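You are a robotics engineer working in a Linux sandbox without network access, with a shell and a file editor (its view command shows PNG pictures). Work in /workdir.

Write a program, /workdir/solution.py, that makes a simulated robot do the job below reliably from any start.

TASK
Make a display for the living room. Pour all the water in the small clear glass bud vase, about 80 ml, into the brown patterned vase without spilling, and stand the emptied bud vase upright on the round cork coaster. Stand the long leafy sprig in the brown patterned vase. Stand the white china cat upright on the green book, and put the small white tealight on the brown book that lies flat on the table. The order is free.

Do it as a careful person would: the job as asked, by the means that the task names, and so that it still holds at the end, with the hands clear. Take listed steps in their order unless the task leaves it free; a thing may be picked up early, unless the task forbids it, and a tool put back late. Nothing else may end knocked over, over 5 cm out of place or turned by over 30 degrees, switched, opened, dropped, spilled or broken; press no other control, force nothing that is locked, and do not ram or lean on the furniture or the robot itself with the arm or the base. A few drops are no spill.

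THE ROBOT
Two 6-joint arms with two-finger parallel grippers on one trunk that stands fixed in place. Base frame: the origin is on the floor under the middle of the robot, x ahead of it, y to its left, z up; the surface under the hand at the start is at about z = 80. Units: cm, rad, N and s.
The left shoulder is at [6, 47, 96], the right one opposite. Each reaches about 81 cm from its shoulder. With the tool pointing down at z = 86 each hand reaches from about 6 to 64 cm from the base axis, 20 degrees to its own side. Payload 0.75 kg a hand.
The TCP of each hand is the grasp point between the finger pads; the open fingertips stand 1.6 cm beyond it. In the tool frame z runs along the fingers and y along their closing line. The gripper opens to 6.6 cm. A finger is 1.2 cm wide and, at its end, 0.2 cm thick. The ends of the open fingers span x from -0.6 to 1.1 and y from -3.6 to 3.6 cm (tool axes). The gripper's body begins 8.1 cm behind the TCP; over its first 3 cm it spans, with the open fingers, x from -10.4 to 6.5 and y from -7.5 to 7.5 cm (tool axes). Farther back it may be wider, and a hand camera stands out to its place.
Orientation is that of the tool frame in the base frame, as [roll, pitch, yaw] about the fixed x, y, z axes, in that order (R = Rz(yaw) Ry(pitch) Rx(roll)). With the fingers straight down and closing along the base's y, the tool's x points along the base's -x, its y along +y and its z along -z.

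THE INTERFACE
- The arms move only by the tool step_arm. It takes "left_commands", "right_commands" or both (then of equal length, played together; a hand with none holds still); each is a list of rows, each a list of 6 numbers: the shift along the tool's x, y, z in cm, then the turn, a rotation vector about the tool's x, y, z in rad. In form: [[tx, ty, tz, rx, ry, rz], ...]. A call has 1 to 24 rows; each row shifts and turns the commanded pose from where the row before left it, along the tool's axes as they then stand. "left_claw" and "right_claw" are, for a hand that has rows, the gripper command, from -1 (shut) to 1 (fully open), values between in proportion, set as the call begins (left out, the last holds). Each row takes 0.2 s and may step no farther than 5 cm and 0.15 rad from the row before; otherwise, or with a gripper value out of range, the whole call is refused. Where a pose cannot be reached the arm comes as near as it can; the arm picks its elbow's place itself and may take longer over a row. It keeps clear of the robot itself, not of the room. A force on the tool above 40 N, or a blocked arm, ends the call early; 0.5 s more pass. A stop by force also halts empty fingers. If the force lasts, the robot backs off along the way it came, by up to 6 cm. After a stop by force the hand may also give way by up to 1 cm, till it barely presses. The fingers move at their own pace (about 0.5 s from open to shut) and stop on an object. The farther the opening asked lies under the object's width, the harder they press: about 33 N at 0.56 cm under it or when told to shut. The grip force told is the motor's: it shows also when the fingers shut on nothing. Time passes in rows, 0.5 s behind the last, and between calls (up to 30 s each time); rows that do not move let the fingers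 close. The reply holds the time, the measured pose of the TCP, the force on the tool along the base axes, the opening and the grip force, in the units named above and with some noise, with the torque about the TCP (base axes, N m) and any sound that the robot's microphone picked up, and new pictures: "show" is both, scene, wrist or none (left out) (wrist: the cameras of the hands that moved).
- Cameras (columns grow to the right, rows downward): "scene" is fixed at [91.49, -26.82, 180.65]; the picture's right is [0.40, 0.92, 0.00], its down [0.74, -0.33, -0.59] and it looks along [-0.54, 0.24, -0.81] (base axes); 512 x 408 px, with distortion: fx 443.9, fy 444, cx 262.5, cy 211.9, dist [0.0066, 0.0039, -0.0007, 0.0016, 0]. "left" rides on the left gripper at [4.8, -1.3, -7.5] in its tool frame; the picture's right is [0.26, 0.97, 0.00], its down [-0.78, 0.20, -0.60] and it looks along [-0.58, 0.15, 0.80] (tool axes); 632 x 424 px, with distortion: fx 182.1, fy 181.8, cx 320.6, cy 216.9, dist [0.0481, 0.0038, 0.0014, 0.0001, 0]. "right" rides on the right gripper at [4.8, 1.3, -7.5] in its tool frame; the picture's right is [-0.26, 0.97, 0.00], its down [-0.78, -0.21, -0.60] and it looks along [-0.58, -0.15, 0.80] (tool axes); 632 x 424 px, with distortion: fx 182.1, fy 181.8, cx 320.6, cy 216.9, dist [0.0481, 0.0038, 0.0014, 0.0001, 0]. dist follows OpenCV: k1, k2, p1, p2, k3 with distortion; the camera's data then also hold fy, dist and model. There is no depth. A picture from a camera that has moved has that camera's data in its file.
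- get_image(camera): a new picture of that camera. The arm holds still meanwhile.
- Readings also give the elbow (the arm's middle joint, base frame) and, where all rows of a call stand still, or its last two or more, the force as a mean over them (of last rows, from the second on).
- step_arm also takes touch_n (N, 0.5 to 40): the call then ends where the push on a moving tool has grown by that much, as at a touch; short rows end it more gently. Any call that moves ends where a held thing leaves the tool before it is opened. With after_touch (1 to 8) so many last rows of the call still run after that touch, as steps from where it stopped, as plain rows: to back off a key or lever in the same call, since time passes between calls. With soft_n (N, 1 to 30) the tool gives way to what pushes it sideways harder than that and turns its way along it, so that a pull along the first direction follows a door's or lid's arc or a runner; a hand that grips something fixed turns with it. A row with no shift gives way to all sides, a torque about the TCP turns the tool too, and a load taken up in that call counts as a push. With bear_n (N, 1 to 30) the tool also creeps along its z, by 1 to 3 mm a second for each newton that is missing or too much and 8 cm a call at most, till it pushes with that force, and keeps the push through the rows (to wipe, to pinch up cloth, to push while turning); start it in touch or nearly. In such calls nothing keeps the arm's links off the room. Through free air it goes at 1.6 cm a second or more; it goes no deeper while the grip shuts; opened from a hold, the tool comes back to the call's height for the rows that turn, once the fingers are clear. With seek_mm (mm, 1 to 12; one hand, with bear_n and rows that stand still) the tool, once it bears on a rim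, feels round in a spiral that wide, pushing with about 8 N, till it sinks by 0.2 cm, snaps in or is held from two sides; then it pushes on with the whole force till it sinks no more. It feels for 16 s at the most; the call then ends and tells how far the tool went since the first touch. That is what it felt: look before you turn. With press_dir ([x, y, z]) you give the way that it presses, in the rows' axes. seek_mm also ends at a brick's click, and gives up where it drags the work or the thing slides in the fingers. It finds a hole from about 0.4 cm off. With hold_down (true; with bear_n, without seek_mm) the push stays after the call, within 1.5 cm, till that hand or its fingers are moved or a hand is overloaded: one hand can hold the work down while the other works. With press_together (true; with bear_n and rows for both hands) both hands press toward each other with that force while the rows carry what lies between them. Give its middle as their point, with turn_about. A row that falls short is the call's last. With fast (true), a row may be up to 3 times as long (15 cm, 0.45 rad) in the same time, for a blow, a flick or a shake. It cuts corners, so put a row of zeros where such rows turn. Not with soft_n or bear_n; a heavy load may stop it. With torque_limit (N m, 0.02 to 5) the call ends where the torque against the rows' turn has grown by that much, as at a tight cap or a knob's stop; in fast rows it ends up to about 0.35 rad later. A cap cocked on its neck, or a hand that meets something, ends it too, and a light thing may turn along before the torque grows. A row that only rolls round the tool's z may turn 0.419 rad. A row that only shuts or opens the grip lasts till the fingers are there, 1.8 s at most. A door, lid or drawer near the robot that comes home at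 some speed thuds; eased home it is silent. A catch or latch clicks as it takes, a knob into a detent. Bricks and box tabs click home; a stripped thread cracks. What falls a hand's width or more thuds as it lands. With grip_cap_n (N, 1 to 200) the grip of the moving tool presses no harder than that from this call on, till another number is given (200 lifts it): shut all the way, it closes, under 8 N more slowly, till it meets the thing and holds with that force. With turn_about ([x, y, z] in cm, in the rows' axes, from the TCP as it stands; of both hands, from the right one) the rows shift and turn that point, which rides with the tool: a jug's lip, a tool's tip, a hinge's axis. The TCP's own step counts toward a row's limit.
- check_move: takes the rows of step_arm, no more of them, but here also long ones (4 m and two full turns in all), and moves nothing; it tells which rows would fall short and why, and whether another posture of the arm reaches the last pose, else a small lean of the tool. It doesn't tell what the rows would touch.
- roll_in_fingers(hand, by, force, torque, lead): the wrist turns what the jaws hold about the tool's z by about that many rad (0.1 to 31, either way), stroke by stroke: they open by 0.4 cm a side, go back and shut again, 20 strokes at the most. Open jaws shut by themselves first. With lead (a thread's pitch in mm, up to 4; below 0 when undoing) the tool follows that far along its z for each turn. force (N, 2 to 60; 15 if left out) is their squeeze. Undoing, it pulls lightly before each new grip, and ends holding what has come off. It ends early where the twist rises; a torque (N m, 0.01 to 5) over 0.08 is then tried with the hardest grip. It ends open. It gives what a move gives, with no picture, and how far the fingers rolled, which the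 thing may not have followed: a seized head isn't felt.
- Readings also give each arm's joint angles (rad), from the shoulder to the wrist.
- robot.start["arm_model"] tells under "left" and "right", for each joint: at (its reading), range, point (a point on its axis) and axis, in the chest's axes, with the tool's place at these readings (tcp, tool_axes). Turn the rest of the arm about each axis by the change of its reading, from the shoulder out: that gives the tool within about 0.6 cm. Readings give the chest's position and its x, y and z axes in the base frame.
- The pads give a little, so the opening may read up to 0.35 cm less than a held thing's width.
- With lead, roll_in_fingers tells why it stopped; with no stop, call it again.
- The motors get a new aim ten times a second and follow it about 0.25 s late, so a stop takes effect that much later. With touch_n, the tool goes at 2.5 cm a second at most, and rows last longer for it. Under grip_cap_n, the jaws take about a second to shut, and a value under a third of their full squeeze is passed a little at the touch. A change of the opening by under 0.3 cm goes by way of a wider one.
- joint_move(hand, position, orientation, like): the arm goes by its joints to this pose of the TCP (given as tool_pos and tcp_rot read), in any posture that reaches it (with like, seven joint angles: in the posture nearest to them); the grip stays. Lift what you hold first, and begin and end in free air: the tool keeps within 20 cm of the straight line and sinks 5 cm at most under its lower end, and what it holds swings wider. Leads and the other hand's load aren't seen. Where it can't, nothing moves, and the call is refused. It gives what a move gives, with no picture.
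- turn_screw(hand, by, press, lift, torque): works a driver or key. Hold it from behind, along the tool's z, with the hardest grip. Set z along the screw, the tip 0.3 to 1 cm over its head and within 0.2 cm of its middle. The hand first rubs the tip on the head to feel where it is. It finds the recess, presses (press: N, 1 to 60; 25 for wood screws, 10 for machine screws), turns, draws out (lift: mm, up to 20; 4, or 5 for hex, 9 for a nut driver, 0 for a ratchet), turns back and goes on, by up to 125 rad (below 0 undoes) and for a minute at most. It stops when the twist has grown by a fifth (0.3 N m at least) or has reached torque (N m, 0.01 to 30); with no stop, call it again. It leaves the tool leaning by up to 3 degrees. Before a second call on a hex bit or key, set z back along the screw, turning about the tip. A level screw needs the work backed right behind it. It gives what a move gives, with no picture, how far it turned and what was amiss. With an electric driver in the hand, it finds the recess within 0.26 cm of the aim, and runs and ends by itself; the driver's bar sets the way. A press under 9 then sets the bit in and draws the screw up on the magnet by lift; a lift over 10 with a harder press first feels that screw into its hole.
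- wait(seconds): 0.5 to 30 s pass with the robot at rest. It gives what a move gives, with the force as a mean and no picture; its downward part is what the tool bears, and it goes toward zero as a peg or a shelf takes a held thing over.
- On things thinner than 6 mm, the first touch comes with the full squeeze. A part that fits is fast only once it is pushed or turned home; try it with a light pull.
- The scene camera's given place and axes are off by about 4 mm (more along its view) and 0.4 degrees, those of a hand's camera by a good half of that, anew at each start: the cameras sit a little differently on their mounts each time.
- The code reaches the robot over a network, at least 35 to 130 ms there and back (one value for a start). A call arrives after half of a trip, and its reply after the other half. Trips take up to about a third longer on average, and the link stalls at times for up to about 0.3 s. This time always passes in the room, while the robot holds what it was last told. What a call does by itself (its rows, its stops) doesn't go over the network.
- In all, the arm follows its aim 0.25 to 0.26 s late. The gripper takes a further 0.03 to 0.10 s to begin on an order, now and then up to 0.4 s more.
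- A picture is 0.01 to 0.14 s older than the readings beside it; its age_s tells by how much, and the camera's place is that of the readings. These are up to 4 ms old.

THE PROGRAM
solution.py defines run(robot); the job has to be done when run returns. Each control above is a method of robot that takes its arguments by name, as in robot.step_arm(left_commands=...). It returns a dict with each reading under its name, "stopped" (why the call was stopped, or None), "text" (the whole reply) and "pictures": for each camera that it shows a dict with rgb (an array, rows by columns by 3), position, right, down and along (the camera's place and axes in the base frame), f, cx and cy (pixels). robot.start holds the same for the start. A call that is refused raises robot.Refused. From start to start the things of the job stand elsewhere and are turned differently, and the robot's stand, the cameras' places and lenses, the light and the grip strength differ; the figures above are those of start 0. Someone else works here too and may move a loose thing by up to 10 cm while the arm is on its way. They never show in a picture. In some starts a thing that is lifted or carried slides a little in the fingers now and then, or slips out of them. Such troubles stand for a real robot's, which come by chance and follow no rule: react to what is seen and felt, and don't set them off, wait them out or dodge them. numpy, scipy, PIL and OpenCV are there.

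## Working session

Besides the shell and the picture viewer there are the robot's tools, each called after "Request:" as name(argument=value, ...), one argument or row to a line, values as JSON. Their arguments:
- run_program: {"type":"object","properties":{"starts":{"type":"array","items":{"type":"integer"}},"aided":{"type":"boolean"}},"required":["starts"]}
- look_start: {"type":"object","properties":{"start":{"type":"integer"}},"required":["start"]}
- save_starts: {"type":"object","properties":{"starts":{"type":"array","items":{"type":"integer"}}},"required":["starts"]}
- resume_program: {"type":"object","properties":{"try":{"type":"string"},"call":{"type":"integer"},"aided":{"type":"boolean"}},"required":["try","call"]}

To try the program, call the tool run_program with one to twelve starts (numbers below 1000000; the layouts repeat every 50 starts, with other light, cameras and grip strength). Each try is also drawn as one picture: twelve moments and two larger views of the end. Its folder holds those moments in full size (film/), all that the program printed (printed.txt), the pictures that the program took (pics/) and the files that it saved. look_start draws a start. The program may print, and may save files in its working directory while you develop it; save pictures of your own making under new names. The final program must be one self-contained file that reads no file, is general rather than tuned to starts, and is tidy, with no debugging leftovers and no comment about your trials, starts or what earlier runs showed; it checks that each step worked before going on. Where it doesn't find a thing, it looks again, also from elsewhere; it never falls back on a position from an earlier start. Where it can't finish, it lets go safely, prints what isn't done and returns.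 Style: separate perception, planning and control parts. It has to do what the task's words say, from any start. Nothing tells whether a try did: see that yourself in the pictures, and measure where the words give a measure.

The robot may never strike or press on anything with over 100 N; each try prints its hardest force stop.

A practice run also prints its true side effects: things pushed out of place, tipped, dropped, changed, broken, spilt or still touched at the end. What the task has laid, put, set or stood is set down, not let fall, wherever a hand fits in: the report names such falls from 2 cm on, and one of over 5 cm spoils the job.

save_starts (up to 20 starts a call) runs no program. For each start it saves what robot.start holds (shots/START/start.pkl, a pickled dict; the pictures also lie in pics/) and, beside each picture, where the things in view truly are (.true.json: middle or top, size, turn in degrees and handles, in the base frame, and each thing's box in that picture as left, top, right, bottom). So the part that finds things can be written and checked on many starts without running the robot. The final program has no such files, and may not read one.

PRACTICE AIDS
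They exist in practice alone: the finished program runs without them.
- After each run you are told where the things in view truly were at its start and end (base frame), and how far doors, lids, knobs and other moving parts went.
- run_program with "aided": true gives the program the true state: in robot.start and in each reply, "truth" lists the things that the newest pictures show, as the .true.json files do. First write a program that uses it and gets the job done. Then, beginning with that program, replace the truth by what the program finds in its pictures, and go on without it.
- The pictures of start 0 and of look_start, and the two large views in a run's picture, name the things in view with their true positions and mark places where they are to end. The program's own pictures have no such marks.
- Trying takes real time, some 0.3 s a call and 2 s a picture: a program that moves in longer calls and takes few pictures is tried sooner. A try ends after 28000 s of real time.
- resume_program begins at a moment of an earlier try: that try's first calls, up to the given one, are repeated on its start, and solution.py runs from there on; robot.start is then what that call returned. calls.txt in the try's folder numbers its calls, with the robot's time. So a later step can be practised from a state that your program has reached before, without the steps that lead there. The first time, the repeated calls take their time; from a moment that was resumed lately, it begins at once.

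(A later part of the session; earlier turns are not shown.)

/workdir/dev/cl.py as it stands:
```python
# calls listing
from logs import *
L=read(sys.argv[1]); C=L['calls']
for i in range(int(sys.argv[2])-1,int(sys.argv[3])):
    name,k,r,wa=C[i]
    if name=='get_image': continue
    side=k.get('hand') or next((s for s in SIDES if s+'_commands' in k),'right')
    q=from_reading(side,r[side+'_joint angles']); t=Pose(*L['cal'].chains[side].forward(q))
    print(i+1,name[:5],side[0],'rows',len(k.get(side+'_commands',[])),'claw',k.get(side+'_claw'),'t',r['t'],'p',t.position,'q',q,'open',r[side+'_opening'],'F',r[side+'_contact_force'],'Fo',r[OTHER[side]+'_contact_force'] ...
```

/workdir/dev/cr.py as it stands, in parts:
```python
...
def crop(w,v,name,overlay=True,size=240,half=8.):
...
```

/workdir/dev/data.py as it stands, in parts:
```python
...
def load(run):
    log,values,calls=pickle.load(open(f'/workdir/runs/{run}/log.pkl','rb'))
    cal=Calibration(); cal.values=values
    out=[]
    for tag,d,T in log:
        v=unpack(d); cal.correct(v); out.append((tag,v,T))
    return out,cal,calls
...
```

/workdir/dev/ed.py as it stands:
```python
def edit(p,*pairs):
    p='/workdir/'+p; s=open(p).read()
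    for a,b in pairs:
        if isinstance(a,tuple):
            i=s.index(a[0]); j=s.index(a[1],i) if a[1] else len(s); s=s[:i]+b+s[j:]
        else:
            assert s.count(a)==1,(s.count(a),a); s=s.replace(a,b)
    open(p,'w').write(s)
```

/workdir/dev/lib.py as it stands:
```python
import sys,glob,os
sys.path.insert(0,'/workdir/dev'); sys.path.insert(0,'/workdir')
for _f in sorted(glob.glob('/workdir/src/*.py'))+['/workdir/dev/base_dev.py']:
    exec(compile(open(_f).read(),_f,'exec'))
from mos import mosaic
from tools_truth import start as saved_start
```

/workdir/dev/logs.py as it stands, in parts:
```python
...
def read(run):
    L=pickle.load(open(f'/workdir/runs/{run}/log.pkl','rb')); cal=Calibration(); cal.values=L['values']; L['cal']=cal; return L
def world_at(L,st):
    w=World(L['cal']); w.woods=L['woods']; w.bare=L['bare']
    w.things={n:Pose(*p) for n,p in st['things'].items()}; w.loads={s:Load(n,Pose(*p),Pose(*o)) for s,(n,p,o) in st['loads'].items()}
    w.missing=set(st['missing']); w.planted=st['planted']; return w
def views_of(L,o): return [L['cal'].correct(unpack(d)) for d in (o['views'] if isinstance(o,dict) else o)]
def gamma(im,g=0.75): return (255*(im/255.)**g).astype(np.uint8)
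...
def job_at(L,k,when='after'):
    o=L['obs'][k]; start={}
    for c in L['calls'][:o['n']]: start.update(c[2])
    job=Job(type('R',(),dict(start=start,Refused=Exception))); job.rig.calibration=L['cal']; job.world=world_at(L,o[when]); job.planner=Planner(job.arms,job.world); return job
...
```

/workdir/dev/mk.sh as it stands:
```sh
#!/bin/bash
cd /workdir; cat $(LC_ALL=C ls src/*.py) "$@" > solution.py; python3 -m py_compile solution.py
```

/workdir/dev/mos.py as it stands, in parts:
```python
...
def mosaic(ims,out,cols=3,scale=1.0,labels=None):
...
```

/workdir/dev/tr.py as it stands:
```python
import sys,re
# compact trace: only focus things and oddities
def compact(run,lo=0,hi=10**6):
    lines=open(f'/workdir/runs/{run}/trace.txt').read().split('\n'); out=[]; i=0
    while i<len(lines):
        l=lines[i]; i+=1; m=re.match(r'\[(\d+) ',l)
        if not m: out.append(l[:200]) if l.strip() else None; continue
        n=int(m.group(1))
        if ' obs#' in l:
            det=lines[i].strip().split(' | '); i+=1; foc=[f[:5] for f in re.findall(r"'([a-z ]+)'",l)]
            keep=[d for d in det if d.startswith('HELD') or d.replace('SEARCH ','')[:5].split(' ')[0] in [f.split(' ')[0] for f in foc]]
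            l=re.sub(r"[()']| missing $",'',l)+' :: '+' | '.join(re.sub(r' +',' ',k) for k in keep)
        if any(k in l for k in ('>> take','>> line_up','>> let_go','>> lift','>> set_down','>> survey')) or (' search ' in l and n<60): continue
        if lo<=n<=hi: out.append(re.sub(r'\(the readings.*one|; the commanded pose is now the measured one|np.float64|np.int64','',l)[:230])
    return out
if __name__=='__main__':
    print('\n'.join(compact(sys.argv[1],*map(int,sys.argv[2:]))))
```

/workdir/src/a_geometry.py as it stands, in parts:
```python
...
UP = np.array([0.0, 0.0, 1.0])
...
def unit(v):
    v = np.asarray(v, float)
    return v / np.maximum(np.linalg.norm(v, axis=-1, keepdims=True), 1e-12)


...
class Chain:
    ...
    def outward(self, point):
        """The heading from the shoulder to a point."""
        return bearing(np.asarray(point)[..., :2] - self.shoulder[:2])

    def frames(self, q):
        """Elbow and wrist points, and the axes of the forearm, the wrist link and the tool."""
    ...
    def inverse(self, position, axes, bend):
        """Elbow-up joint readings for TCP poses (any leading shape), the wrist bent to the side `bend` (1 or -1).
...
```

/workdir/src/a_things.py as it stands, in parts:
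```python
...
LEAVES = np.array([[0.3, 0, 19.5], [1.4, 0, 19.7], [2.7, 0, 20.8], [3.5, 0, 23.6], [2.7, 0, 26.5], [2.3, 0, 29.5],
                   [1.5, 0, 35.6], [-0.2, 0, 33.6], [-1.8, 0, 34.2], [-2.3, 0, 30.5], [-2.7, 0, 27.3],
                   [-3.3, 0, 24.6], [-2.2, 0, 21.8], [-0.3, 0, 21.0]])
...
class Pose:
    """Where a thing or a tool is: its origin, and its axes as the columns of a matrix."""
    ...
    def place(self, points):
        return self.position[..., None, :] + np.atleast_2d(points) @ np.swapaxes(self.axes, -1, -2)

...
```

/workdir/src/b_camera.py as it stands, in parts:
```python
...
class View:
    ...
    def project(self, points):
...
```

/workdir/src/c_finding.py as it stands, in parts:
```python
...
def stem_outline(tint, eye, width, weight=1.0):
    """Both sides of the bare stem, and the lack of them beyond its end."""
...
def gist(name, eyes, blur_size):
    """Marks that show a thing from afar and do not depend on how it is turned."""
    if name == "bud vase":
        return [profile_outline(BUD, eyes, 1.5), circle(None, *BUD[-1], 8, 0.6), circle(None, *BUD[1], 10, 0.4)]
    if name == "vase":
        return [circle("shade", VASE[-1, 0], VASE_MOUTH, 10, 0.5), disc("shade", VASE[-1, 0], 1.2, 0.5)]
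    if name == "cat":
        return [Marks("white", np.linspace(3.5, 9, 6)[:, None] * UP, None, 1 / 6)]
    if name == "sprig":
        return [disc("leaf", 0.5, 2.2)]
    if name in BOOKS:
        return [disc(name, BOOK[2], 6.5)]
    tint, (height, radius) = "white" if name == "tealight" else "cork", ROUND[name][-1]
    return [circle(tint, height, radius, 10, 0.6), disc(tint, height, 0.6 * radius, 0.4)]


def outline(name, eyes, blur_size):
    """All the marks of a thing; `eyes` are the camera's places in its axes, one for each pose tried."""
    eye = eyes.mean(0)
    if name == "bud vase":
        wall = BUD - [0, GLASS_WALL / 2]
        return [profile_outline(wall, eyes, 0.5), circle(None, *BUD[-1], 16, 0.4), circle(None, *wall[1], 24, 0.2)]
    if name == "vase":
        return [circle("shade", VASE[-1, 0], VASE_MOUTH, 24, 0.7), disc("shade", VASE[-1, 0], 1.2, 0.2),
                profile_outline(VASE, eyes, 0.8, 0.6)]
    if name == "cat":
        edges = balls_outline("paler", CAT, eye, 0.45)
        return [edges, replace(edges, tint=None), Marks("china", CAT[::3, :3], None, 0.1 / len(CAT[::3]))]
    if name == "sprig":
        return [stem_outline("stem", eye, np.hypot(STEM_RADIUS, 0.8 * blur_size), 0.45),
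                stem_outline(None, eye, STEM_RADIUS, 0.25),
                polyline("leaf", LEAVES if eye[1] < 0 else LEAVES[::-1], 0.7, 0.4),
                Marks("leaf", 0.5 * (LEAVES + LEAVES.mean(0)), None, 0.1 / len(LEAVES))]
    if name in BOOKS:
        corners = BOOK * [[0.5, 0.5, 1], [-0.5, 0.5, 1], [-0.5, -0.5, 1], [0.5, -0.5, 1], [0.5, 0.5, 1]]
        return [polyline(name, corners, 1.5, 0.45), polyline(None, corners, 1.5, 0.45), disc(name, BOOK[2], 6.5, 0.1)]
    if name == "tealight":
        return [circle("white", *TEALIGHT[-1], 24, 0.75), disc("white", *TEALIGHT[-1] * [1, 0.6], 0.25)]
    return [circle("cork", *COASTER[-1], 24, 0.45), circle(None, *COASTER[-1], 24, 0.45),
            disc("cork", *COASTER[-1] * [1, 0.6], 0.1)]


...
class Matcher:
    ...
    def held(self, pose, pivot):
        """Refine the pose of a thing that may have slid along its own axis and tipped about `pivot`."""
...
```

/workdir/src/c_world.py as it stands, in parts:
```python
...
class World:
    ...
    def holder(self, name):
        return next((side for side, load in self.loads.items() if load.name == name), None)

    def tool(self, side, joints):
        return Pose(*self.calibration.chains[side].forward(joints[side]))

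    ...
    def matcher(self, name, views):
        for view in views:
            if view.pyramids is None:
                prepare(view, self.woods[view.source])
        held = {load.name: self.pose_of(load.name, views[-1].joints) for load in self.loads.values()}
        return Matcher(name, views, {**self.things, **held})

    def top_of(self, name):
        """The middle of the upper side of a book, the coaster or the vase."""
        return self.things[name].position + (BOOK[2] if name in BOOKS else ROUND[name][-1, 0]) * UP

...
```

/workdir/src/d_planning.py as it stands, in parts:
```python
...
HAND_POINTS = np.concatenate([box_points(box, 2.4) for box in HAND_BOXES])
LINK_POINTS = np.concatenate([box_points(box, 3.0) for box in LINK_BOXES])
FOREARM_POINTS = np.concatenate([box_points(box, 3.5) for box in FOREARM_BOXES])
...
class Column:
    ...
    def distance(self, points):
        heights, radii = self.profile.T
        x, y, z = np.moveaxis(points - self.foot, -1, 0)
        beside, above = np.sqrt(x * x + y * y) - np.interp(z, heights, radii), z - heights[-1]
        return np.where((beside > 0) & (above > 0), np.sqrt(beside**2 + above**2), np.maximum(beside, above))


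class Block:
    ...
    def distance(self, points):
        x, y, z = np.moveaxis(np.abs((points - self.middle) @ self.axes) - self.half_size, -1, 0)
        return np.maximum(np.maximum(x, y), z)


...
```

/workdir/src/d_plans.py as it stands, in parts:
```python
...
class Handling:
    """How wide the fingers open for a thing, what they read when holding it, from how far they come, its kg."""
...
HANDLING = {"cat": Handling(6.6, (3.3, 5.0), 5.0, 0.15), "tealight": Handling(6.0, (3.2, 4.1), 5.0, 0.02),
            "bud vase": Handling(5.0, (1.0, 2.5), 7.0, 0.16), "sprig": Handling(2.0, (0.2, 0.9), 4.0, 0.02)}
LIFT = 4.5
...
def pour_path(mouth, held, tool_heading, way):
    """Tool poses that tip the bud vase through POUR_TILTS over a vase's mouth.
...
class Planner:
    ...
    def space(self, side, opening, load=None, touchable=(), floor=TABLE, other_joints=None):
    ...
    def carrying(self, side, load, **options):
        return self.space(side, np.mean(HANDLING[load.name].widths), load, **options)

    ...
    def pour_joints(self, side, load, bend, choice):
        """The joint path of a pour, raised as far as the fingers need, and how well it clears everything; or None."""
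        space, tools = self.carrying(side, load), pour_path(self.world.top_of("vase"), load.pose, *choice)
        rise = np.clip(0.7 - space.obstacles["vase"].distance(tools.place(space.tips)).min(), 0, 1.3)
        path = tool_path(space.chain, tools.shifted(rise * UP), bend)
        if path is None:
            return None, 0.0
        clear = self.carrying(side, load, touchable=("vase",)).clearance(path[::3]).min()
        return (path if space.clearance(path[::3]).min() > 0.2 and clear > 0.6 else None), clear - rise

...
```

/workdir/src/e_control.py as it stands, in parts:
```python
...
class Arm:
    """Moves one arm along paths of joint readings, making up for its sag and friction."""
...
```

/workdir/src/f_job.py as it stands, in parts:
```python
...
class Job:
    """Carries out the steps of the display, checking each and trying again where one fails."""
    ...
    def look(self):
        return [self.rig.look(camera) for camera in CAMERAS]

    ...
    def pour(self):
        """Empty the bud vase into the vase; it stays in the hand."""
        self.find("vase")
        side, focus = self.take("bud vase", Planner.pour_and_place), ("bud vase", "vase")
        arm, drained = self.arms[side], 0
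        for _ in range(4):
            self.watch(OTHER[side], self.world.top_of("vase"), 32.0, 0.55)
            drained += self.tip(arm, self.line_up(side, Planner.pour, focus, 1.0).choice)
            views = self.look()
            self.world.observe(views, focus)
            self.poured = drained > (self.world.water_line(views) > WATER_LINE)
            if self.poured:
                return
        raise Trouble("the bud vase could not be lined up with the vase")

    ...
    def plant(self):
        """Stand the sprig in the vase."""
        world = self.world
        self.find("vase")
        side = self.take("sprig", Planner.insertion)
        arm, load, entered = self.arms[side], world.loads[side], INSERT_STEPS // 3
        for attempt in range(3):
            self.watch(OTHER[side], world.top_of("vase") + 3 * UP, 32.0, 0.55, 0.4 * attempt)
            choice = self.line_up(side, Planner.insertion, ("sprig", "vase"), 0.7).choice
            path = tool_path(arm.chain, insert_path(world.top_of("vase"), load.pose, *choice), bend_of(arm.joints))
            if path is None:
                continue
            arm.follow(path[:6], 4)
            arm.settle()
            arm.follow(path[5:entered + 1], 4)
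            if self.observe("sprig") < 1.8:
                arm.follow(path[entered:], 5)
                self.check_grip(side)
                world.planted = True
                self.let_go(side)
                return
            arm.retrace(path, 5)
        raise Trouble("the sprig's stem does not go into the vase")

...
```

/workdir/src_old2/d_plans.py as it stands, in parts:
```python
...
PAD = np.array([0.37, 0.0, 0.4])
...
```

```bash
cd /workdir; export OMP_NUM_THREADS=1 OPENBLAS_NUM_THREADS=1; python3 dev/tr.py 013_start23 125 170 | cut -c1-170; cd dev; python3 cl.py 013_start23 146 156 | cut -c1-220; cd ..; echo; python3 dev/tr.py 013_start20 85 110| cut -c1-170;  python3 dev/tr.py 013_start20 185 260| cut -c1-170; cd dev; python3 cl.py 013_start20 188 193| cut -c1-420; python3 cl.py 013_start20 208 216| cut -c1-220; cd ..;  python3 dev/tr.py 013_start2 170 260| cut -c1-170
```

```text
[128 256s] obs#11 bud vase, shift 0.24 :: bud v 0.45/2.6/0.2
[130 260s] reach_for True opening 1.51 q [ 0.45  0.45  2.1  -0.02 -0.7  -0.07]
[136 270s] obs#12 bud vase, vase shift 0.33 :: HELD bud v 0.37/1.1/0.3 d=[ 0.13 -0.07 0.03] r=[-0.95 -1.55 -0. ] | vase 0.52/1.4/0.1
[136 270s] >> tip right ((0.9816650587019394), (-1))
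[139 270s] obs#13 bud vase, vase shift 0.64 :: HELD bud v 0.39/1.1/0.6 d=[-0.37 0.47 -0.23] r=[ 1.2 1.85 -0. ] | vase 0.52/1.5/0.1
[139 270s] water line 0.37
[143 272s] obs#14 bud vase, vase shift 0.70 :: HELD bud v 0.38/1.1/0.7 d=[ 0.11 -0.14 0.52] r=[ 1.25 -0.65 0. ] | vase 0.52/1.6/0.0
[143 272s] >> tip right ((0.982100895569324), (-1))
[146 272s] obs#15 bud vase, vase shift 0.35 :: HELD bud v 0.39/1.1/0.4 d=[0.34 0.05 0.07] r=[ 0.3 -1.55 0. ] | vase 0.52/1.6/0.0
[146 272s] water line 0.45
[150 278s] obs#16 bud vase, vase shift 0.43 :: HELD bud v 0.42/1.2/0.4 d=[ 0.12 -0.4 -0.08] r=[-2.16 -0.95 -0. ] | vase 0.60/1.3/0.0
[150 278s] >> tip right ((1.1561979839013723), (-1))
[151 280s] STOPPED stopped in row 4 (right hand): the force on the tool passed its limit at 40 N 
[158 286s] obs#17 bud vase, vase shift 0.47 :: HELD bud v 0.42/1.3/0.5 d=[-0.34 -0.05 -0.32] r=[-0.3 2.21 -0. ] | vase 0.62/1.1/0.0
[169 312s] obs#18 bud vase, vase shift 0.53 :: HELD bud v 0.37/1.2/0.5 d=[0.06 0.38 0.26] r=[2.51 1.2 0. ] | vase 0.52/1.4/0.1
[169 312s] water line 0.31
[169 312s] >> move bud vase
147 step_ r rows 20 claw None t 278.4 p [65.42 -1.44 94.96] q [ 0.51  1.08  0.61 -1.96 -0.67  1.7 ] open 1.51 F [-8.8, -3.8, 1.7] Fo [5.3, -6.1, 2.2]   
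151 step_ r rows 14 claw None t 280.3 p [65.24 -1.17 94.03] q [ 0.52  1.07  0.66 -1.95 -0.62  1.66] open 1.51 F [-18.7, -9.2, -1.6] Fo [-4.0, 0.7, -4.4] stopped in row 4 (right hand): the force on the tool passed   
152 joint r rows 0 claw None t 281.1 p [65.26 -1.09 94.96] q [ 0.52  1.07  0.63 -1.96 -0.64  1.71] open 1.51 F [-0.3, 1.2, -11.2] Fo [-2.6, 1.5, -3.9]   
153 step_ r rows 14 claw None t 284.5 p [60.66  0.8  99.57] q [ 0.67  0.78  1.16 -0.84 -0.29 -0.37] open 1.51 F [18.0, 16.8, -10.3] Fo [-1.4, 0.8, -3.6]   
154 step_ r rows 1 claw None t 285.5 p [60.51  0.94 99.83] q [ 0.67  0.77  1.16 -0.82 -0.29 -0.39] open 1.51 F [11.9, 11.1, -10.5] Fo [-1.6, 1.3, -2.6]   
155 step_ r rows 1 claw None t 286.3 p [60.43  0.91 99.83] q [ 0.67  0.77  1.17 -0.82 -0.29 -0.38] open 1.51 F [16.6, 17.1, -10.3] Fo [-2.1, 0.4, -2.7]   

[85 201s] >> move tealight
[85 201s] >> pick tealight to_goal tealight_grasps
[91 211s] obs#5 tealight, shift 1.09 :: teali 0.45/1.8/1.1 | SEARCH tealigh 0.46/1.8 at [37.87 5.35 80. ]
[97 215s] obs#6 tealight, shift 6.14 :: teali -0.04/1.3/0.1 | SEARCH tealigh 0.71/2.0 at [43.33 8.08 80. ]
[97 215s] reach_for False opening 6.0 q [ 1.02  1.    0.72 -0.01  1.26 -0.04]
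[101 217s] obs#7 tealight, shift 0.00 :: teali 0.73/2.0/0.0
[105 220s] obs#8 tealight, shift 0.00 :: teali 0.76/1.7/0.0
[188 336s] obs#20 bud vase, shift 0.14 :: bud v 0.43/1.8/0.1
[190 342s] OUT OF REACH
[193 348s] >> plant
[193 348s] >> pick sprig offer stem_end_grasps
[200 361s] obs#21 sprig, shift 0.06 :: sprig 0.60/0.9/0.1
[206 365s] obs#22 sprig, shift 0.11 :: sprig 0.60/0.8/0.1
[208 369s] reach_for True opening 0.46 q [-0.51  0.99  0.88 -0.43  0.89 -1.79]
[211 378s] STOPPED stopped in row 17 (left hand): the force on the tool passed its limit at 40 N 
[217 387s] obs#23 sprig, shift 1.67 :: HELD sprig 0.47/0.9/1.7 d=[-0.01 -0.17 -0.17] r=[ 2.35 0.35 -0. ]
[217 387s] >> pick sprig insertion offered_stem_grasps ['right']
[217 387s] no watch left
[223 394s] obs#24 sprig, shift 0.23 :: HELD sprig 0.42/0.9/0.2 d=[0. 0.12 0.05] r=[-0.16 0. -0. ]
[229 398s] obs#25 sprig, shift 0.45 :: HELD sprig 0.40/0.7/0.4 d=[ 0. 0.12 -0.19] r=[ 0.83 -0. -0. ]
[231 402s] reach_for True opening 0.29 q [ 0.8   0.42  1.04 -0.1   1.27 -0.83]
[242 424s] obs#26 sprig, vase shift 0.34 :: HELD sprig 0.40/1.3/0.3 d=[-0.03 0.27 -0. ] r=[ 0.32 -0.48 -0. ] | vase 0.66/1.5/0.1
[249 431s] obs#27 sprig, shift 0.19 :: HELD sprig 0.36/1.1/0.2 d=[ 0.04 -0.05 -0.17] r=[-0.16 -0. -0. ]
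[257 455s] >> review
[260 455s] obs#28  shift 0.00 :: 
[260 455s] leaves 0.53
[260 455s] >> finish
[260 455s] cpu 50
189 step_ r rows 4 claw 1.0 t 339.1 p [ 30.84 -30.68  93.52] q [ 0.04 -0.12  2.87 -1.06 -1.09  0.29] open 6.61 F [0.2, 3.2, 3.7] Fo [1.1, -2.3, 0.4]   
190 step_ r rows 18 claw None t 341.7 p [ 43.86 -39.98 103.36] q [ 0.17 -0.4   2.45 -0.75 -0.03  0.27] open 6.61 F [1.2, -5.6, -6.8] Fo [1.7, -2.2, 0.2]   ng: 6.61
right_grip_force: 0.1
right_joint angles: [0.173, -0.396, 0.0, 2.449, -0.749, -0.033, 0.272]
right_elbow: [-0.09, -48.06, 125.79]
right hand out of reach, approached as far as the arm can: row 10 (row 10: the arm can't take that pose from this posture; short by 2.7 cm and 0.105 rad)
right joints allow a turn about the t
191 joint r rows 0 claw None t 343.0 p [ 42.03 -41.78 108.79] q [ 0.24 -0.52  2.27 -0.43  0.43 -0.07] open 6.61 F [1.1, -1.2, -8.9] Fo [0.5, -4.0, -0.3]   
192 step_ r rows 8 claw None t 345.2 p [ 21.72 -35.69 120.16] q [ 0.35 -0.81  1.85  0.26  1.53 -0.38] open 6.61 F [3.2, -0.3, -8.2] Fo [1.1, -2.9, 0.1]   
193 step_ l rows 11 claw None t 348.0 p [ 21.41  35.86 120.25] q [-0.36 -0.81  1.84 -0.24  1.54  0.36] open 6.61 F [4.9, -5.4, 9.7] Fo [3.5, -0.9, -6.8]   
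208 step_ l rows 6 claw -1.0 t 368.8 p [59.55 10.24 81.43] q [-0.51  0.99  0.88 -0.43  0.89 -1.79] open 0.46 F [-17.0, 11.0, 6.6] Fo [-4.0, -5.9, 0.2]   
209 step_ l rows 10 claw None t 371.4 p [59.05 12.04 86.97] q [-0.49  0.85  0.97 -0.42  0.94 -1.78] open 0.45 F [26.3, -15.2, -4.4] Fo [-3.7, -5.6, -0.4]   
210 step_ r rows 13 claw None t 374.6 p [ 21.71 -35.27 120.53] q [ 0.39 -0.8   1.83  0.23  1.53 -0.34] open 6.61 F [4.1, 5.3, 8.8] Fo [22.4, -11.5, -4.6]   
211 step_ l rows 24 claw None t 378.5 p [ 56.48   4.03 100.13] q [-0.66  0.82  0.61 -0.21  1.14 -2.11] open 0.45 F [2.5, -2.8, 5.1] Fo [0.3, 3.8, 2.9] stopped in row 17 (left hand): the force on the tool passed   
212 joint l rows 0 claw None t 379.3 p [56.27  4.14 97.37] q [-0.65  0.86  0.6  -0.21  1.17 -2.11] open 0.45 F [-28.5, 20.2, -7.7] Fo [0.5, 3.0, 3.0]   
213 step_ l rows 12 claw None t 382.3 p [ 54.64   4.27 114.91] q [-0.68  0.61  0.59 -0.17  1.09 -2.13] open 0.45 F [5.5, -2.0, -3.9] Fo [-0.2, 2.6, 3.1]   
214 step_ l rows 22 claw None t 387.3 p [ 45.37   6.4  107.3 ] q [-0.81  0.26  1.36 -0.01  0.78 -2.19] open 0.45 F [16.2, -14.7, 5.9] Fo [0.3, -2.5, -0.6]   
[170 313s] obs#17 bud vase, shift 0.45 :: bud v 0.45/1.8/0.4
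[174 325s] >> plant
[174 325s] >> pick sprig offer stem_end_grasps
[181 338s] obs#18 sprig, shift 0.04 :: sprig 0.56/1.2/0.0
[186 341s] obs#19 sprig, shift 0.16 :: sprig 0.55/1.1/0.2
[188 346s] reach_for True opening 0.48 q [-0.54  1.1   0.7  -0.53  0.9  -1.82]
[195 358s] obs#20 sprig, shift 5.41 :: HELD sprig 0.45/1.1/5.4 d=[0.15 0.16 0.51] r=[ 8.82 0.99 -0. ]
[195 358s] >> pick sprig insertion offered_stem_grasps ['right']
[195 358s] no watch left
[200 364s] obs#21 sprig, shift 0.49 :: HELD sprig 0.44/1.3/0.5 d=[-0.08 -0.25 0.07] r=[ 0.35 -0.03 0. ]
[206 368s] obs#22 sprig, shift 0.40 :: HELD sprig 0.41/1.2/0.4 d=[ 0.03 -0.09 -0.29] r=[-0.32 0.32 0. ]
[208 373s] reach_for False opening 0.2 q [ 0.79  0.72  0.89 -0.11  0.83 -1.23]
[213 376s] obs#23 sprig, shift 0.74 :: HELD sprig 0.44/1.3/0.7 d=[ 0.03 0.02 -0.09] r=[ 0.67 -1.02 0. ]
[216 376s] obs#24 sprig, shift 0.04 :: HELD sprig 0.44/1.3/0.0 d=[0. 0.04 0.01] r=[0. 0. 0.]
[221 380s] obs#25 sprig, shift 0.27 :: HELD sprig 0.42/1.2/0.3 d=[-0. -0.06 0.22] r=[-0.32 -0. -0. ]
[223 384s] reach_for True opening 0.27 q [ 0.79  0.7   0.91 -0.12  0.82 -1.22]
[235 412s] obs#26 sprig, vase shift 0.55 :: HELD sprig 0.26/1.4/0.6 d=[-0.46 0.25 0.18] r=[-0.32 0.51 -0. ] | vase 0.69/1.5/0.0
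[241 417s] obs#27 sprig, shift 0.43 :: HELD sprig 0.21/1.2/0.4 d=[-0.42 -0.1 -0.04] r=[-0.35 0.67 0. ]
[249 438s] >> review
[252 438s] obs#28  shift 0.00 :: 
[252 438s] leaves 0.41
[252 438s] >> finish
[252 438s] cpu 50
```

```bash
cd /workdir/dev; export OMP_NUM_THREADS=1 OPENBLAS_NUM_THREADS=1; python3 cl.py 013_start5 185 191 | cut -c1-150; python3 - <<'EOF'
from logs import *
from cr import crop
ims=[]
for run,k in (('013_start2',26),('013_start2',27),('013_start6',48)):
    L=read(run); o=L['obs'][k]; w=world_at(L,o['after'])
    for v in views_of(L,o):
        im=crop(w,v,'sprig',size=420,half=22.)
        if im is not None: ims.append(im)
mosaic(ims,'/workdir/view/a.png',3)
EOF
cd ..; grep -h "HELD sprig" runs/013_*/trace.txt | grep -o "HELD sprig [0-9.]*" | sort | uniq -c | awk '{printf "%s:%s ", $4, $1}'
```

```text
185 step_ r rows 13 claw None t 343.9 p [ 50.82  -4.52 104.11] q [0.75 0.35 1.44 0.02 0.43 0.02] open 6.57 F [-10.9, -11.6, -1.6] Fo [4.0, -4.9, 6.5] 
186 step_ l rows 4 claw -1.0 t 345.7 p [ 23.06  36.55 120.58] q [-0.34 -0.8   1.83 -0.25  1.54  0.37] open 0.0 F [4.9, -1.0, 3.8] Fo [-9.0, -10.3, -1.
187 step_ l rows 17 claw None t 349.7 p [64.34 12.12 84.75] q [-0.49  0.86  1.1  -0.24  0.48  0.18] open 0.0 F [-18.2, 11.3, 3.5] Fo [-7.2, -7.5, 1.0]
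191 step_ l rows 11 claw None t 353.0 p [66.67 10.41 82.39] q [-0.5   1.01  0.89 -0.21  0.52  0.14] open 0.0 F [-23.5, 12.8, 8.0] Fo [-4.7, -5.7, 1.0]
0.21:1 0.26:1 0.28:1 0.30:1 0.31:2 0.32:1 0.34:3 0.35:1 0.36:2 0.37:2 0.38:1 0.39:3 0.40:2 0.41:3 0.42:4 0.43:1 0.44:3 0.45:3 0.47:2 
```

View /workdir/view/a.png

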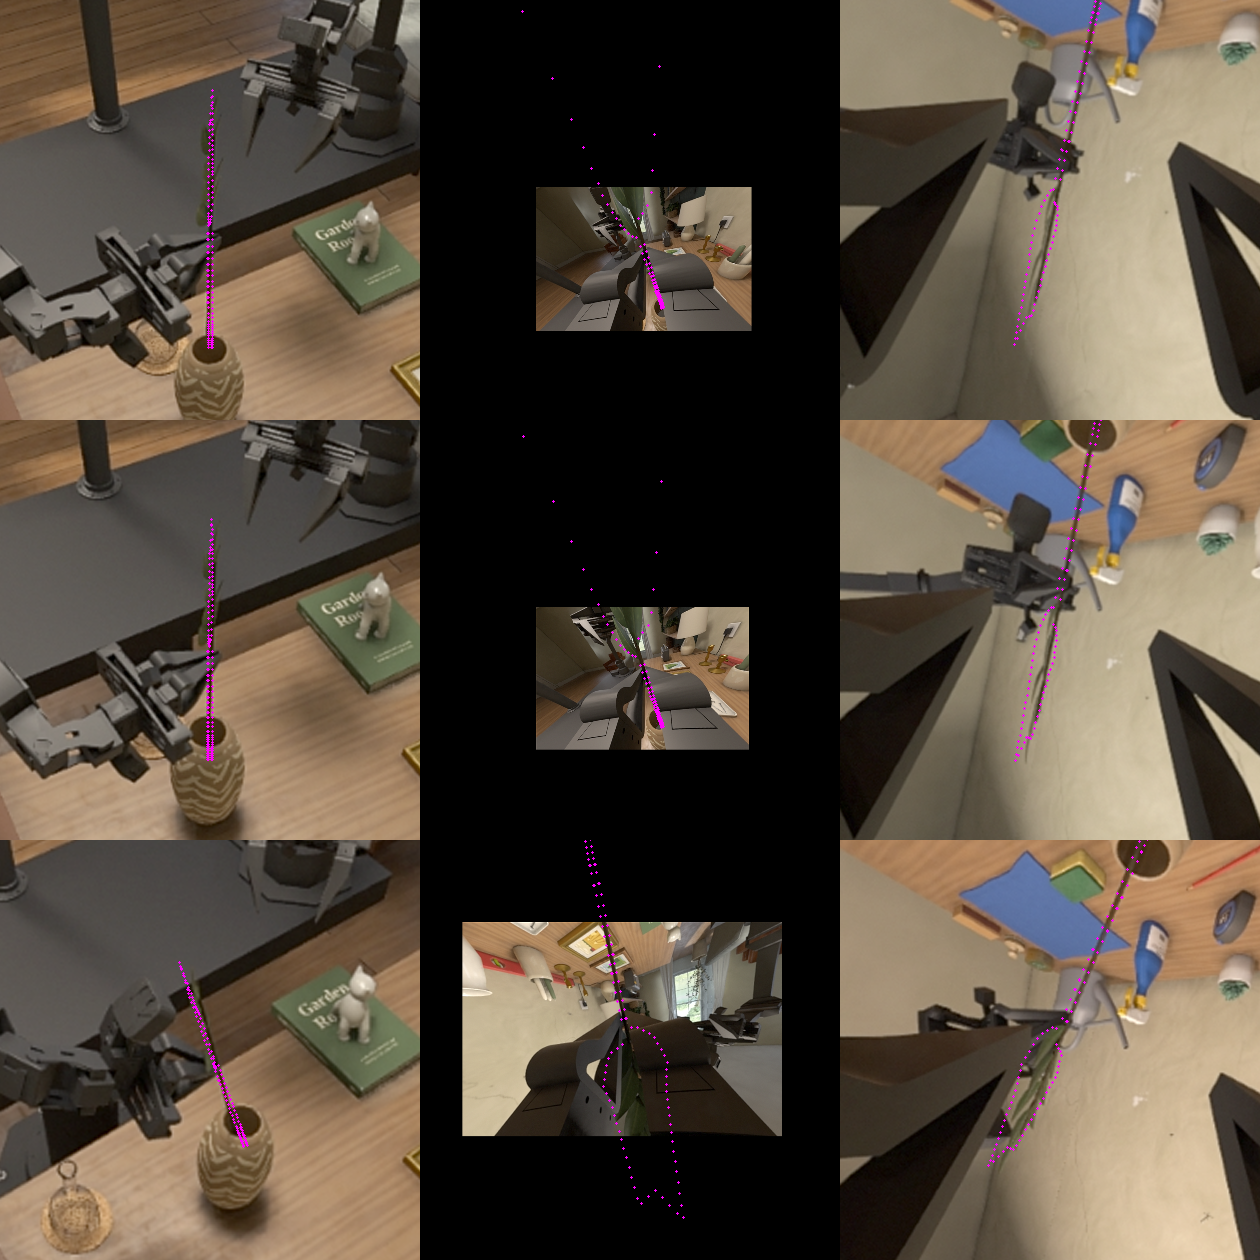

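```bash
cd /workdir/dev; export OMP_NUM_THREADS=1 OPENBLAS_NUM_THREADS=1; python3 - <<'EOF'
from ed import edit
edit('src/c_finding.py',('''    if name == "sprig":
        return [stem_outline("stem"''','''    if name == "sprig":
        facing = min(1.0, 2 * abs(unit(eye - LEAVES.mean(0))[1]))
        return [stem_outline("stem"'''),
('''LEAVES[::-1], 0.7, 0.4),''','''LEAVES[::-1], 0.7, 0.4 * facing),'''),
('''None, 0.1 / len(LEAVES))]''','''None, 0.1 * facing / len(LEAVES))]'''))
edit('src/d_plans.py',('''Handling(2.0, (0.2, 0.9)''','''Handling(2.0, (0.08, 0.9)'''))
EOF
cat h2.py; python3 - <<'EOF'
from logs import *
for run,k in (('013_start2',26),('013_start2',27),('013_start6',48),('013_start6',47)):
    L=read(run); o=L['obs'][k]; w=world_at(L,o['before']); vs=views_of(L,o); side=w.holder('sprig'); t=w.tool(side,vs[-1].joints)
    s=w.matcher('sprig',vs).held(t*w.loads[side].pose,t.place(PAD)[0]); print(run,k,round(s.score,2),round(s.shown,2))
L=read('013_start6'); job=job_at(L,26); P=job.planner; side='right'; load=job.world.loads[side]; ch=job.arms[side].chain
out=ch.outward(job.world.top_of('vase'))
for way,d in ((1,-20),(-1,20)):
  for rise in (0,0.6,1.2):
    T=pour_path(job.world.top_of('vase')+rise*UP,load.pose,out+np.radians(d),way)[::5]; sp=P.carrying(side,load); q=ch.inverse(*T,-1.)
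    _,wr,fo,li,to=ch.frames(q)
    for n,o in sp.obstacles.items():
        for pn,p in (('tips',T.place(sp.tips)),('hand',T.place(HAND_POINTS)),('link',Pose(wr,li).place(LINK_POINTS)),('fore',Pose(wr,fo).place(FOREARM_POINTS))):
            dd=o.distance(p.astype(np.float32))
            if dd.min()<1.2: i,j=np.unravel_index(dd.argmin(),dd.shape); print(way,rise,n,pn,dd.min(1).round(1),HAND_POINTS[j] if pn=='hand' else '')
EOF
```

```text
from cr import *
ims=[]
for a in sys.argv[1:]:
    run,k=a.split(':'); L=read(run); o=L['obs'][int(k)]; w=world_at(L,o['before']); vs=views_of(L,o)
    for side,load in w.loads.items():
        tool=w.tool(side,vs[-1].joints); s=w.matcher(load.name,vs).held(tool*load.pose,tool.place(PAD)[0]); load.pose=tool.inverse()*s.pose
        print(a,s.score,'fit',s.pose.position,'pad in thing',s.pose.inverse().place(tool.place(PAD)[0]),'tilt',np.degrees(np.arccos(s.pose.axes[2,2])),'opening',vs[-1].openings[side],{k_:v for k_,v in o['truth'][{'cat':'white china cat','sprig':'bay sprig'}.get(load.name,load.name)].items() if k_ in ('centre','foot_top_z','yaw','tilt','size')}, np.degrees(bearing(s.pose.axes[:,0])))
        for v in vs:
            im=crop(w,v,load.name,half={'bud vase':14.,'sprig':22.}.get(load.name,9.),size=280)
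            if im is not None: cv2.putText(im,f'{a[9:]} {v.source}',(3,14),0,0.45,(0,255,255),1); ims.append(im)
mosaic(ims,'/workdir/view/a.png',3 if len(ims)<=9 else 6)
013_start2 26 0.34 0.96
013_start2 27 0.27 0.72
013_start6 48 0.33 0.88
013_start6 47 0.36 1.15
1 0 vase tips [ 4.   4.7  5.3  4.4  3.1  2.1  1.5  0.6  0.  -0.2 -0.2 -0.2 -0.1 -0.1  0. ] 
1 0 vase hand [5.5 4.8 4.  3.4 2.9 2.6 2.4 2.  1.6 1.1 0.6 0.4 0.4 0.6 1. ] [-3.4 -7.5 -7.6]
1 0 other arm hand [0.6 2.9 3.  3.  3.1 3.  3.3 3.3 4.  4.6 4.9 5.1 5.4 5.5 5.3] [-11.3   2.4 -14. ]
1 0.6 vase tips [3.9 4.8 5.4 4.8 3.5 2.6 2.  1.2 0.5 0.2 0.1 0.1 0.2 0.2 0.3] 
1 0.6 vase hand [5.7 5.1 4.2 3.6 3.1 3.  2.6 2.2 1.7 1.2 0.8 0.5 0.5 0.7 1.1] [-3.4 -7.5 -7.6]
1 0.6 other arm hand [0.3 2.6 3.  3.  3.1 3.  3.3 3.3 4.  4.6 4.9 5.1 5.4 5.5 5.3] [-11.3   2.4 -14. ]
1 1.2 vase tips [3.9 4.8 5.4 5.2 4.  3.2 2.6 1.8 1.1 0.8 0.7 0.7 0.7 0.8 0.9] 
1 1.2 vase hand [6.  5.2 4.5 3.9 3.3 3.2 2.9 2.4 1.9 1.4 1.  0.7 0.7 0.9 1.3] [-3.4 -7.5 -7.6]
1 1.2 other arm hand [-0.   2.2  2.6  3.   3.1  3.   3.3  3.3  4.   4.6  4.9  5.1  5.4  5.5  5.3] [-11.3   2.4 -14. ]
-1 0 vase tips [ 4.   4.7  3.9  3.   1.8  0.7 -0.1 -0.7 -0.9 -0.8 -0.5 -0.3  0.   0.4  0.5] 
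-1 0 vase hand [4.9 4.1 3.3 2.9 2.7 2.4 2.2 1.8 1.2 0.8 0.6 0.8 1.1 1.3 0.5] [-9.23  2.4  -9.  ]
-1 0.6 vase tips [ 3.9  4.8  4.1  3.3  2.1  1.1  0.5 -0.2 -0.7 -0.6 -0.3  0.   0.3  0.6  0.9] 
-1 0.6 vase hand [5.1 4.3 3.6 3.1 2.9 2.6 2.4 2.  1.3 0.9 0.7 0.9 1.3 1.4 0.5] [-9.23  2.4  -9.  ]
-1 1.2 vase tips [ 3.9  4.8  4.4  3.6  2.5  1.6  1.   0.3 -0.1 -0.2  0.1  0.3  0.7  1.   1.3] 
-1 1.2 vase hand [5.4 4.5 4.  3.4 3.1 2.8 2.6 2.1 1.5 1.  0.9 1.  1.4 1.5 0.6] [-11.3   2.4  -9. ]
```

```bash
cd /workdir/dev; python3 - <<'EOF'
from ed import edit
edit('src/f_job.py',('''self.world.top_of("vase"), 32.0, 0.55)''','''self.world.top_of("vase"), 35.0, 0.55)'''),('''+ 3 * UP, 32.0, 0.55,''','''+ 3 * UP, 35.0, 0.55,'''))
EOF
cat > exp_rise.py <<'EOF'

_undone = Job.undone
Job.undone = lambda s: {k: v for k, v in _undone(s).items() if 'bud' in k}
_pp = pour_path
def pour_path(mouth, *a): return _pp(mouth + 2.2 * UP, *a)
_follow = Arm.follow
def follow(self, path, speed=16.0):
    if speed != 2.5: return _follow(self, path, speed)
    for k in range(0, len(path) - 1, 7):
        _follow(self, path[k:k + 8], speed); self.rig.look('left')
Arm.follow = follow
EOF
./mk.sh dev/harness.py dev/exp_rise.py
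```

```text
(no output)
```

Request:
run_program(
  starts=[5,8,1],
  aided=true,
)

```text
start 5: the program ran to its end; ended at 248 s after 123 calls; force stops 0; side effects: none; picture: runs/014_start5/film.png
truly, at the start (base frame, cm): bud vase middle [55.4, -23.1, 87.5], turned 35.0 degrees; brown patterned vase middle [49.2, -4.1, 89.5], turned 57.0 degrees; coaster middle [39.4, -23.0, 80.3], turned 167.0 degrees; bay sprig middle [65.1, -6.0, 80.5], turned 0.0 degrees; white china cat middle [36.2, 9.0, 85.1], turned 29.0 degrees; book middle [38.5, 30.2, 81.2], turned -180.0 degrees; tealight middle [38.2, -5.9, 80.8], turned 43.0 degrees; book middle [38.5, -41.8, 81.2], turned -180.0 degrees
truly, at the end (base frame, cm): bud vase middle [39.5, -22.8, 88.1], turned 50.0 degrees; brown patterned vase middle [49.2, -4.1, 89.5], turned 57.0 degrees; coaster middle [39.4, -23.0, 80.3], turned 167.0 degrees; bay sprig middle [65.1, -6.0, 80.5], turned 0.0 degrees; white china cat middle [36.2, 9.0, 85.1], turned 29.0 degrees; book middle [38.5, 30.2, 81.2], turned -180.0 degrees; tealight middle [38.2, -5.9, 80.8], turned 43.0 degrees; book middle [38.5, -41.8, 81.2], turned -180.0 degrees
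truly, parts that move: water mister trigger turns from 0 (shut) to 20 (open) degrees: -0 at the start, -0 to -0 on the way, -0 at the end; third table drawer slides from 0 (shut) to 340 (open) mm: 0 at the start, 0 to 0 on the way, 0 at the end; radio tuning knob turns from 0 (shut) to 270 (open) degrees: 0 at the start, 0 to 0 on the way, 0 at the end; radio volume knob turns from 0 (shut) to 270 (open) degrees: 0 at the start, 0 to 0 on the way, 0 at the end

start 8: the program ran to its end; ended at 249 s after 120 calls; force stops 0; side effects: none; picture: runs/014_start8/film.png
truly, at the start (base frame, cm): bud vase middle [46.9, -21.2, 87.5], turned -178.0 degrees; brown patterned vase middle [46.4, 2.6, 89.5], turned -9.0 degrees; coaster middle [32.8, -11.1, 80.3], turned 159.0 degrees; bay sprig middle [60.1, -1.0, 80.5], turned 0.0 degrees; white china cat middle [49.1, 15.9, 85.1], turned -45.0 degrees; book middle [33.5, 35.3, 81.2], turned -180.0 degrees; tealight middle [39.7, 14.9, 80.8], turned -102.0 degrees; book middle [33.5, -36.7, 81.2], turned -180.0 degrees
truly, at the end (base frame, cm): bud vase middle [32.8, -11.1, 88.1], turned -158.0 degrees; brown patterned vase middle [46.4, 2.6, 89.5], turned -9.0 degrees; coaster middle [32.8, -11.1, 80.3], turned 159.0 degrees; bay sprig middle [60.1, -1.0, 80.5], turned 0.0 degrees; white china cat middle [49.1, 15.9, 85.1], turned -45.0 degrees; book middle [33.5, 35.3, 81.2], turned -180.0 degrees; tealight middle [39.7, 14.9, 80.8], turned -102.0 degrees; book middle [33.5, -36.7, 81.2], turned -180.0 degrees
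truly, parts that move: water mister trigger turns from 0 (shut) to 20 (open) degrees: -0 at the start, -0 to -0 on the way, -0 at the end; third table drawer slides from 0 (shut) to 340 (open) mm: 0 at the start, 0 to 0 on the way, 0 at the end; radio tuning knob turns from 0 (shut) to 270 (open) degrees: 0 at the start, 0 to 0 on the way, 0 at the end; radio volume knob turns from 0 (shut) to 270 (open) degrees: 0 at the start, 0 to 0 on the way, 0 at the end

start 1: the program ran to its end; ended at 249 s after 117 calls; force stops 0; side effects: none; picture: runs/014_start1/film.png
truly, at the start (base frame, cm): bud vase middle [48.2, -14.7, 87.5], turned 65.0 degrees; brown patterned vase middle [48.0, -2.0, 89.5], turned -90.0 degrees; coaster middle [35.0, -16.1, 80.3], turned -175.0 degrees; bay sprig middle [60.1, -6.0, 80.5], turned 0.0 degrees; white china cat middle [39.6, 13.8, 85.1], turned -63.0 degrees; book middle [33.5, 30.3, 81.2], turned -180.0 degrees; tealight middle [38.9, 5.1, 80.8], turned 168.0 degrees; book middle [33.5, -41.7, 81.2], turned -180.0 degrees
truly, at the end (base frame, cm): bud vase middle [35.1, -16.1, 88.1], turned 77.0 degrees; brown patterned vase middle [48.0, -2.0, 89.5], turned -90.0 degrees; coaster middle [35.0, -16.1, 80.3], turned -175.0 degrees; bay sprig middle [60.1, -6.0, 80.5], turned 0.0 degrees; white china cat middle [39.6, 13.8, 85.1], turned -63.0 degrees; book middle [33.5, 30.3, 81.2], turned -180.0 degrees; tealight middle [38.9, 5.1, 80.8], turned 168.0 degrees; book middle [33.5, -41.7, 81.2], turned -180.0 degrees
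truly, parts that move: water mister trigger turns from 0 (shut) to 20 (open) degrees: -0 at the start, -0 to -0 on the way, -0 at the end; third table drawer slides from 0 (shut) to 340 (open) mm: 0 at the start, 0 to 0 on the way, 0 at the end; radio tuning knob turns from 0 (shut) to 270 (open) degrees: 0 at the start, 0 to 0 on the way, 0 at the end; radio volume knob turns from 0 (shut) to 270 (open) degrees: 0 at the start, 0 to 0 on the way, 0 at the end
```

```bash
cd /workdir/dev; ls ../runs/014_start5/pics | grep left | grep png | tail -14; python3 - <<'EOF'
from logs import *
import json
ims=[]
for run in ('014_start5','014_start1'):
    L=read(run); C=L['calls']; fs=sorted(glob.glob(f'/workdir/runs/{run}/pics/*_left.png'))
    o=[o for o in L['obs'] if 'vase' in o['focus']][-2]; w=world_at(L,o['after']); v=views_of(L,o)[2]; u=v.project(w.top_of('vase')+3*UP).astype(int)
    for f in fs[-9:-4]:
        im=cv2.imread(f)[max(0,u[1]-60):u[1]+60,u[0]-60:u[0]+60]; ims.append(np.ascontiguousarray(cv2.resize(gamma(im),(300,300),interpolation=cv2.INTER_CUBIC)[::-1,::-1]))
mosaic(ims,'/workdir/view/a.png',5)
EOF
```

```text
078_left.png
084_left.png
093_left.png
099_left.png
102_left.png
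104_left.png
106_left.png
109_left.png
111_left.png
118_left.png
123_left.png
129_left.png
136_left.png
143_left.png
```

View /workdir/view/a.png

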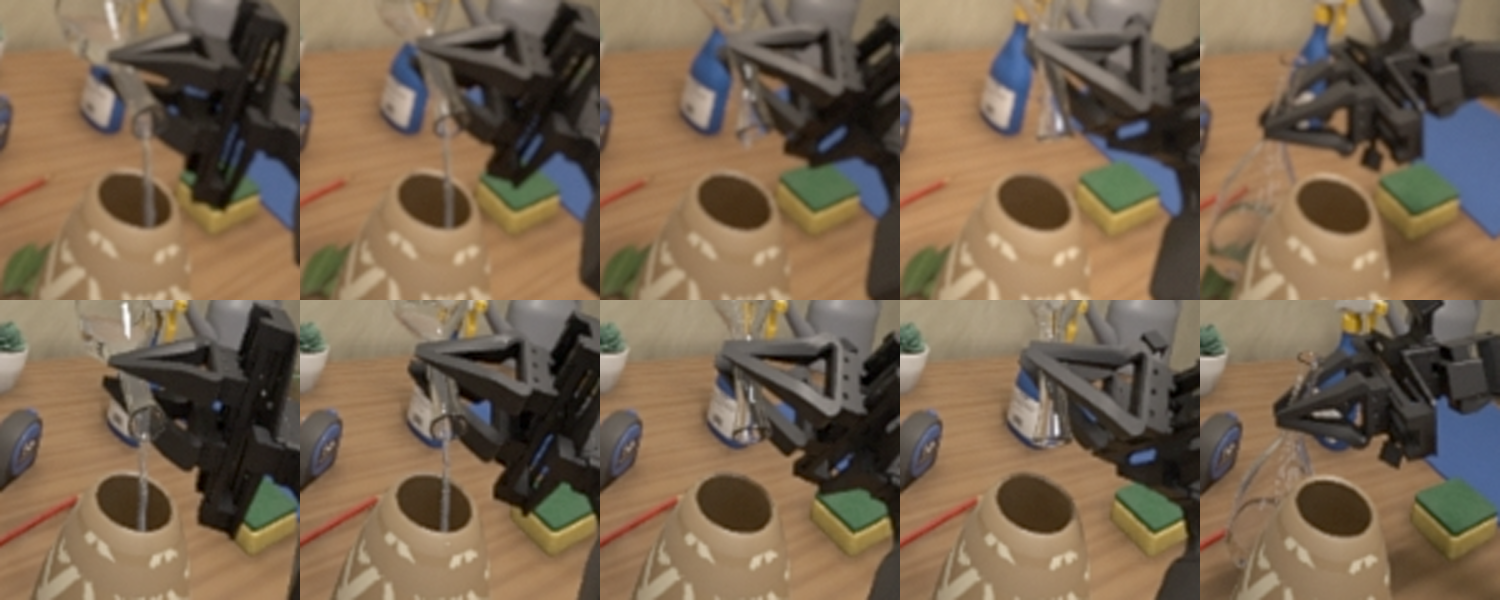

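```bash
cd /workdir/dev; python3 - <<'EOF'
from ed import edit
edit('src/d_plans.py',('''np.clip(0.7 - space.obstacles["vase"].distance(tools.place(space.tips)).min(), 0, 1.3)''','''np.clip(1.0 - space.obstacles["vase"].distance(tools.place(space.tips)).min(), 0, 1.8)'''))
EOF
./mk.sh dev/harness.py; export OMP_NUM_THREADS=1 OPENBLAS_NUM_THREADS=1; (python3 g2.py 5 6 16 17 23 34 36 > /tmp/a.txt & python3 fake.py 1 8 22 > /tmp/b.txt; wait); cat /tmp/a.txt /tmp/b.txt
```

```text
5 [65. 12.] [49. -4.]    -    |    -    | rake l 2.4 lean 19 tip 36 q 1.07 0.77  =>    -    | l 0.6 lean 30 tip 5 q 0.93 1.01 0s
6 [65. 12.] [50. -3.]    -    |    -    | rake l 2.4 lean 19 tip 36 q 1.07 0.77  =>    -    | l 0.6 lean 30 tip 5 q 0.93 1.01 0s
16 [65.  7.] [54. -5.] r 2.8 lean -30 tip 20 q 1.10 0.69 |    -    | rake r 6.4 lean -40 tip 33 q 1.08 0.84  => r 2.6 lean -30 tip 20 q 1.06 0.78 | l 1.0 lean 35 tip 5 q 1.01 0.87 1s
17 [65.  7.] [ 44. -10.] r 2.5 lean -30 tip 20 q 1.10 0.67 |    -    | rake r 3.8 lean -24 tip 36 q 1.04 0.85  => r 2.2 lean -20 tip 20 q 1.04 0.74 | l 1.0 lean 35 tip 5 q 1.01 0.87 1s
23 [65. 12.] [54.  3.]    -    |    -    | rake l 2.9 lean 38 tip 32 q 1.09 0.80  =>    -    | l 1.1 lean 45 tip 5 q 0.96 1.05 0s
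34 [65. 12.] [50. -3.]    -    |    -    | rake l 2.4 lean 19 tip 36 q 1.07 0.77  =>    -    | l 0.6 lean 30 tip 5 q 0.93 1.01 0s
36 [65.  7.] [ 53. -12.]    -    |    -    | rake l 4.9 lean 18 tip 47 q 1.13 0.73  =>    -    | l 1.0 lean 35 tip 5 q 1.01 0.87 0s
1 calls 115 pics 88 t 329 cpu 10 low (1.64, 'sprig') off [0.0, 0.0, 0.0, 0.1] cL tR bR sR []
8 calls 117 pics 91 t 336 cpu 10 low (1.13, 'sprig') off [0.0, 0.0, 0.0, 0.1] cL tR bR sR []
22 calls 112 pics 88 t 318 cpu 9 low (1.46, 'vase') off [0.0, 0.0, 0.0, 0.1] cL tR bR sR []
```

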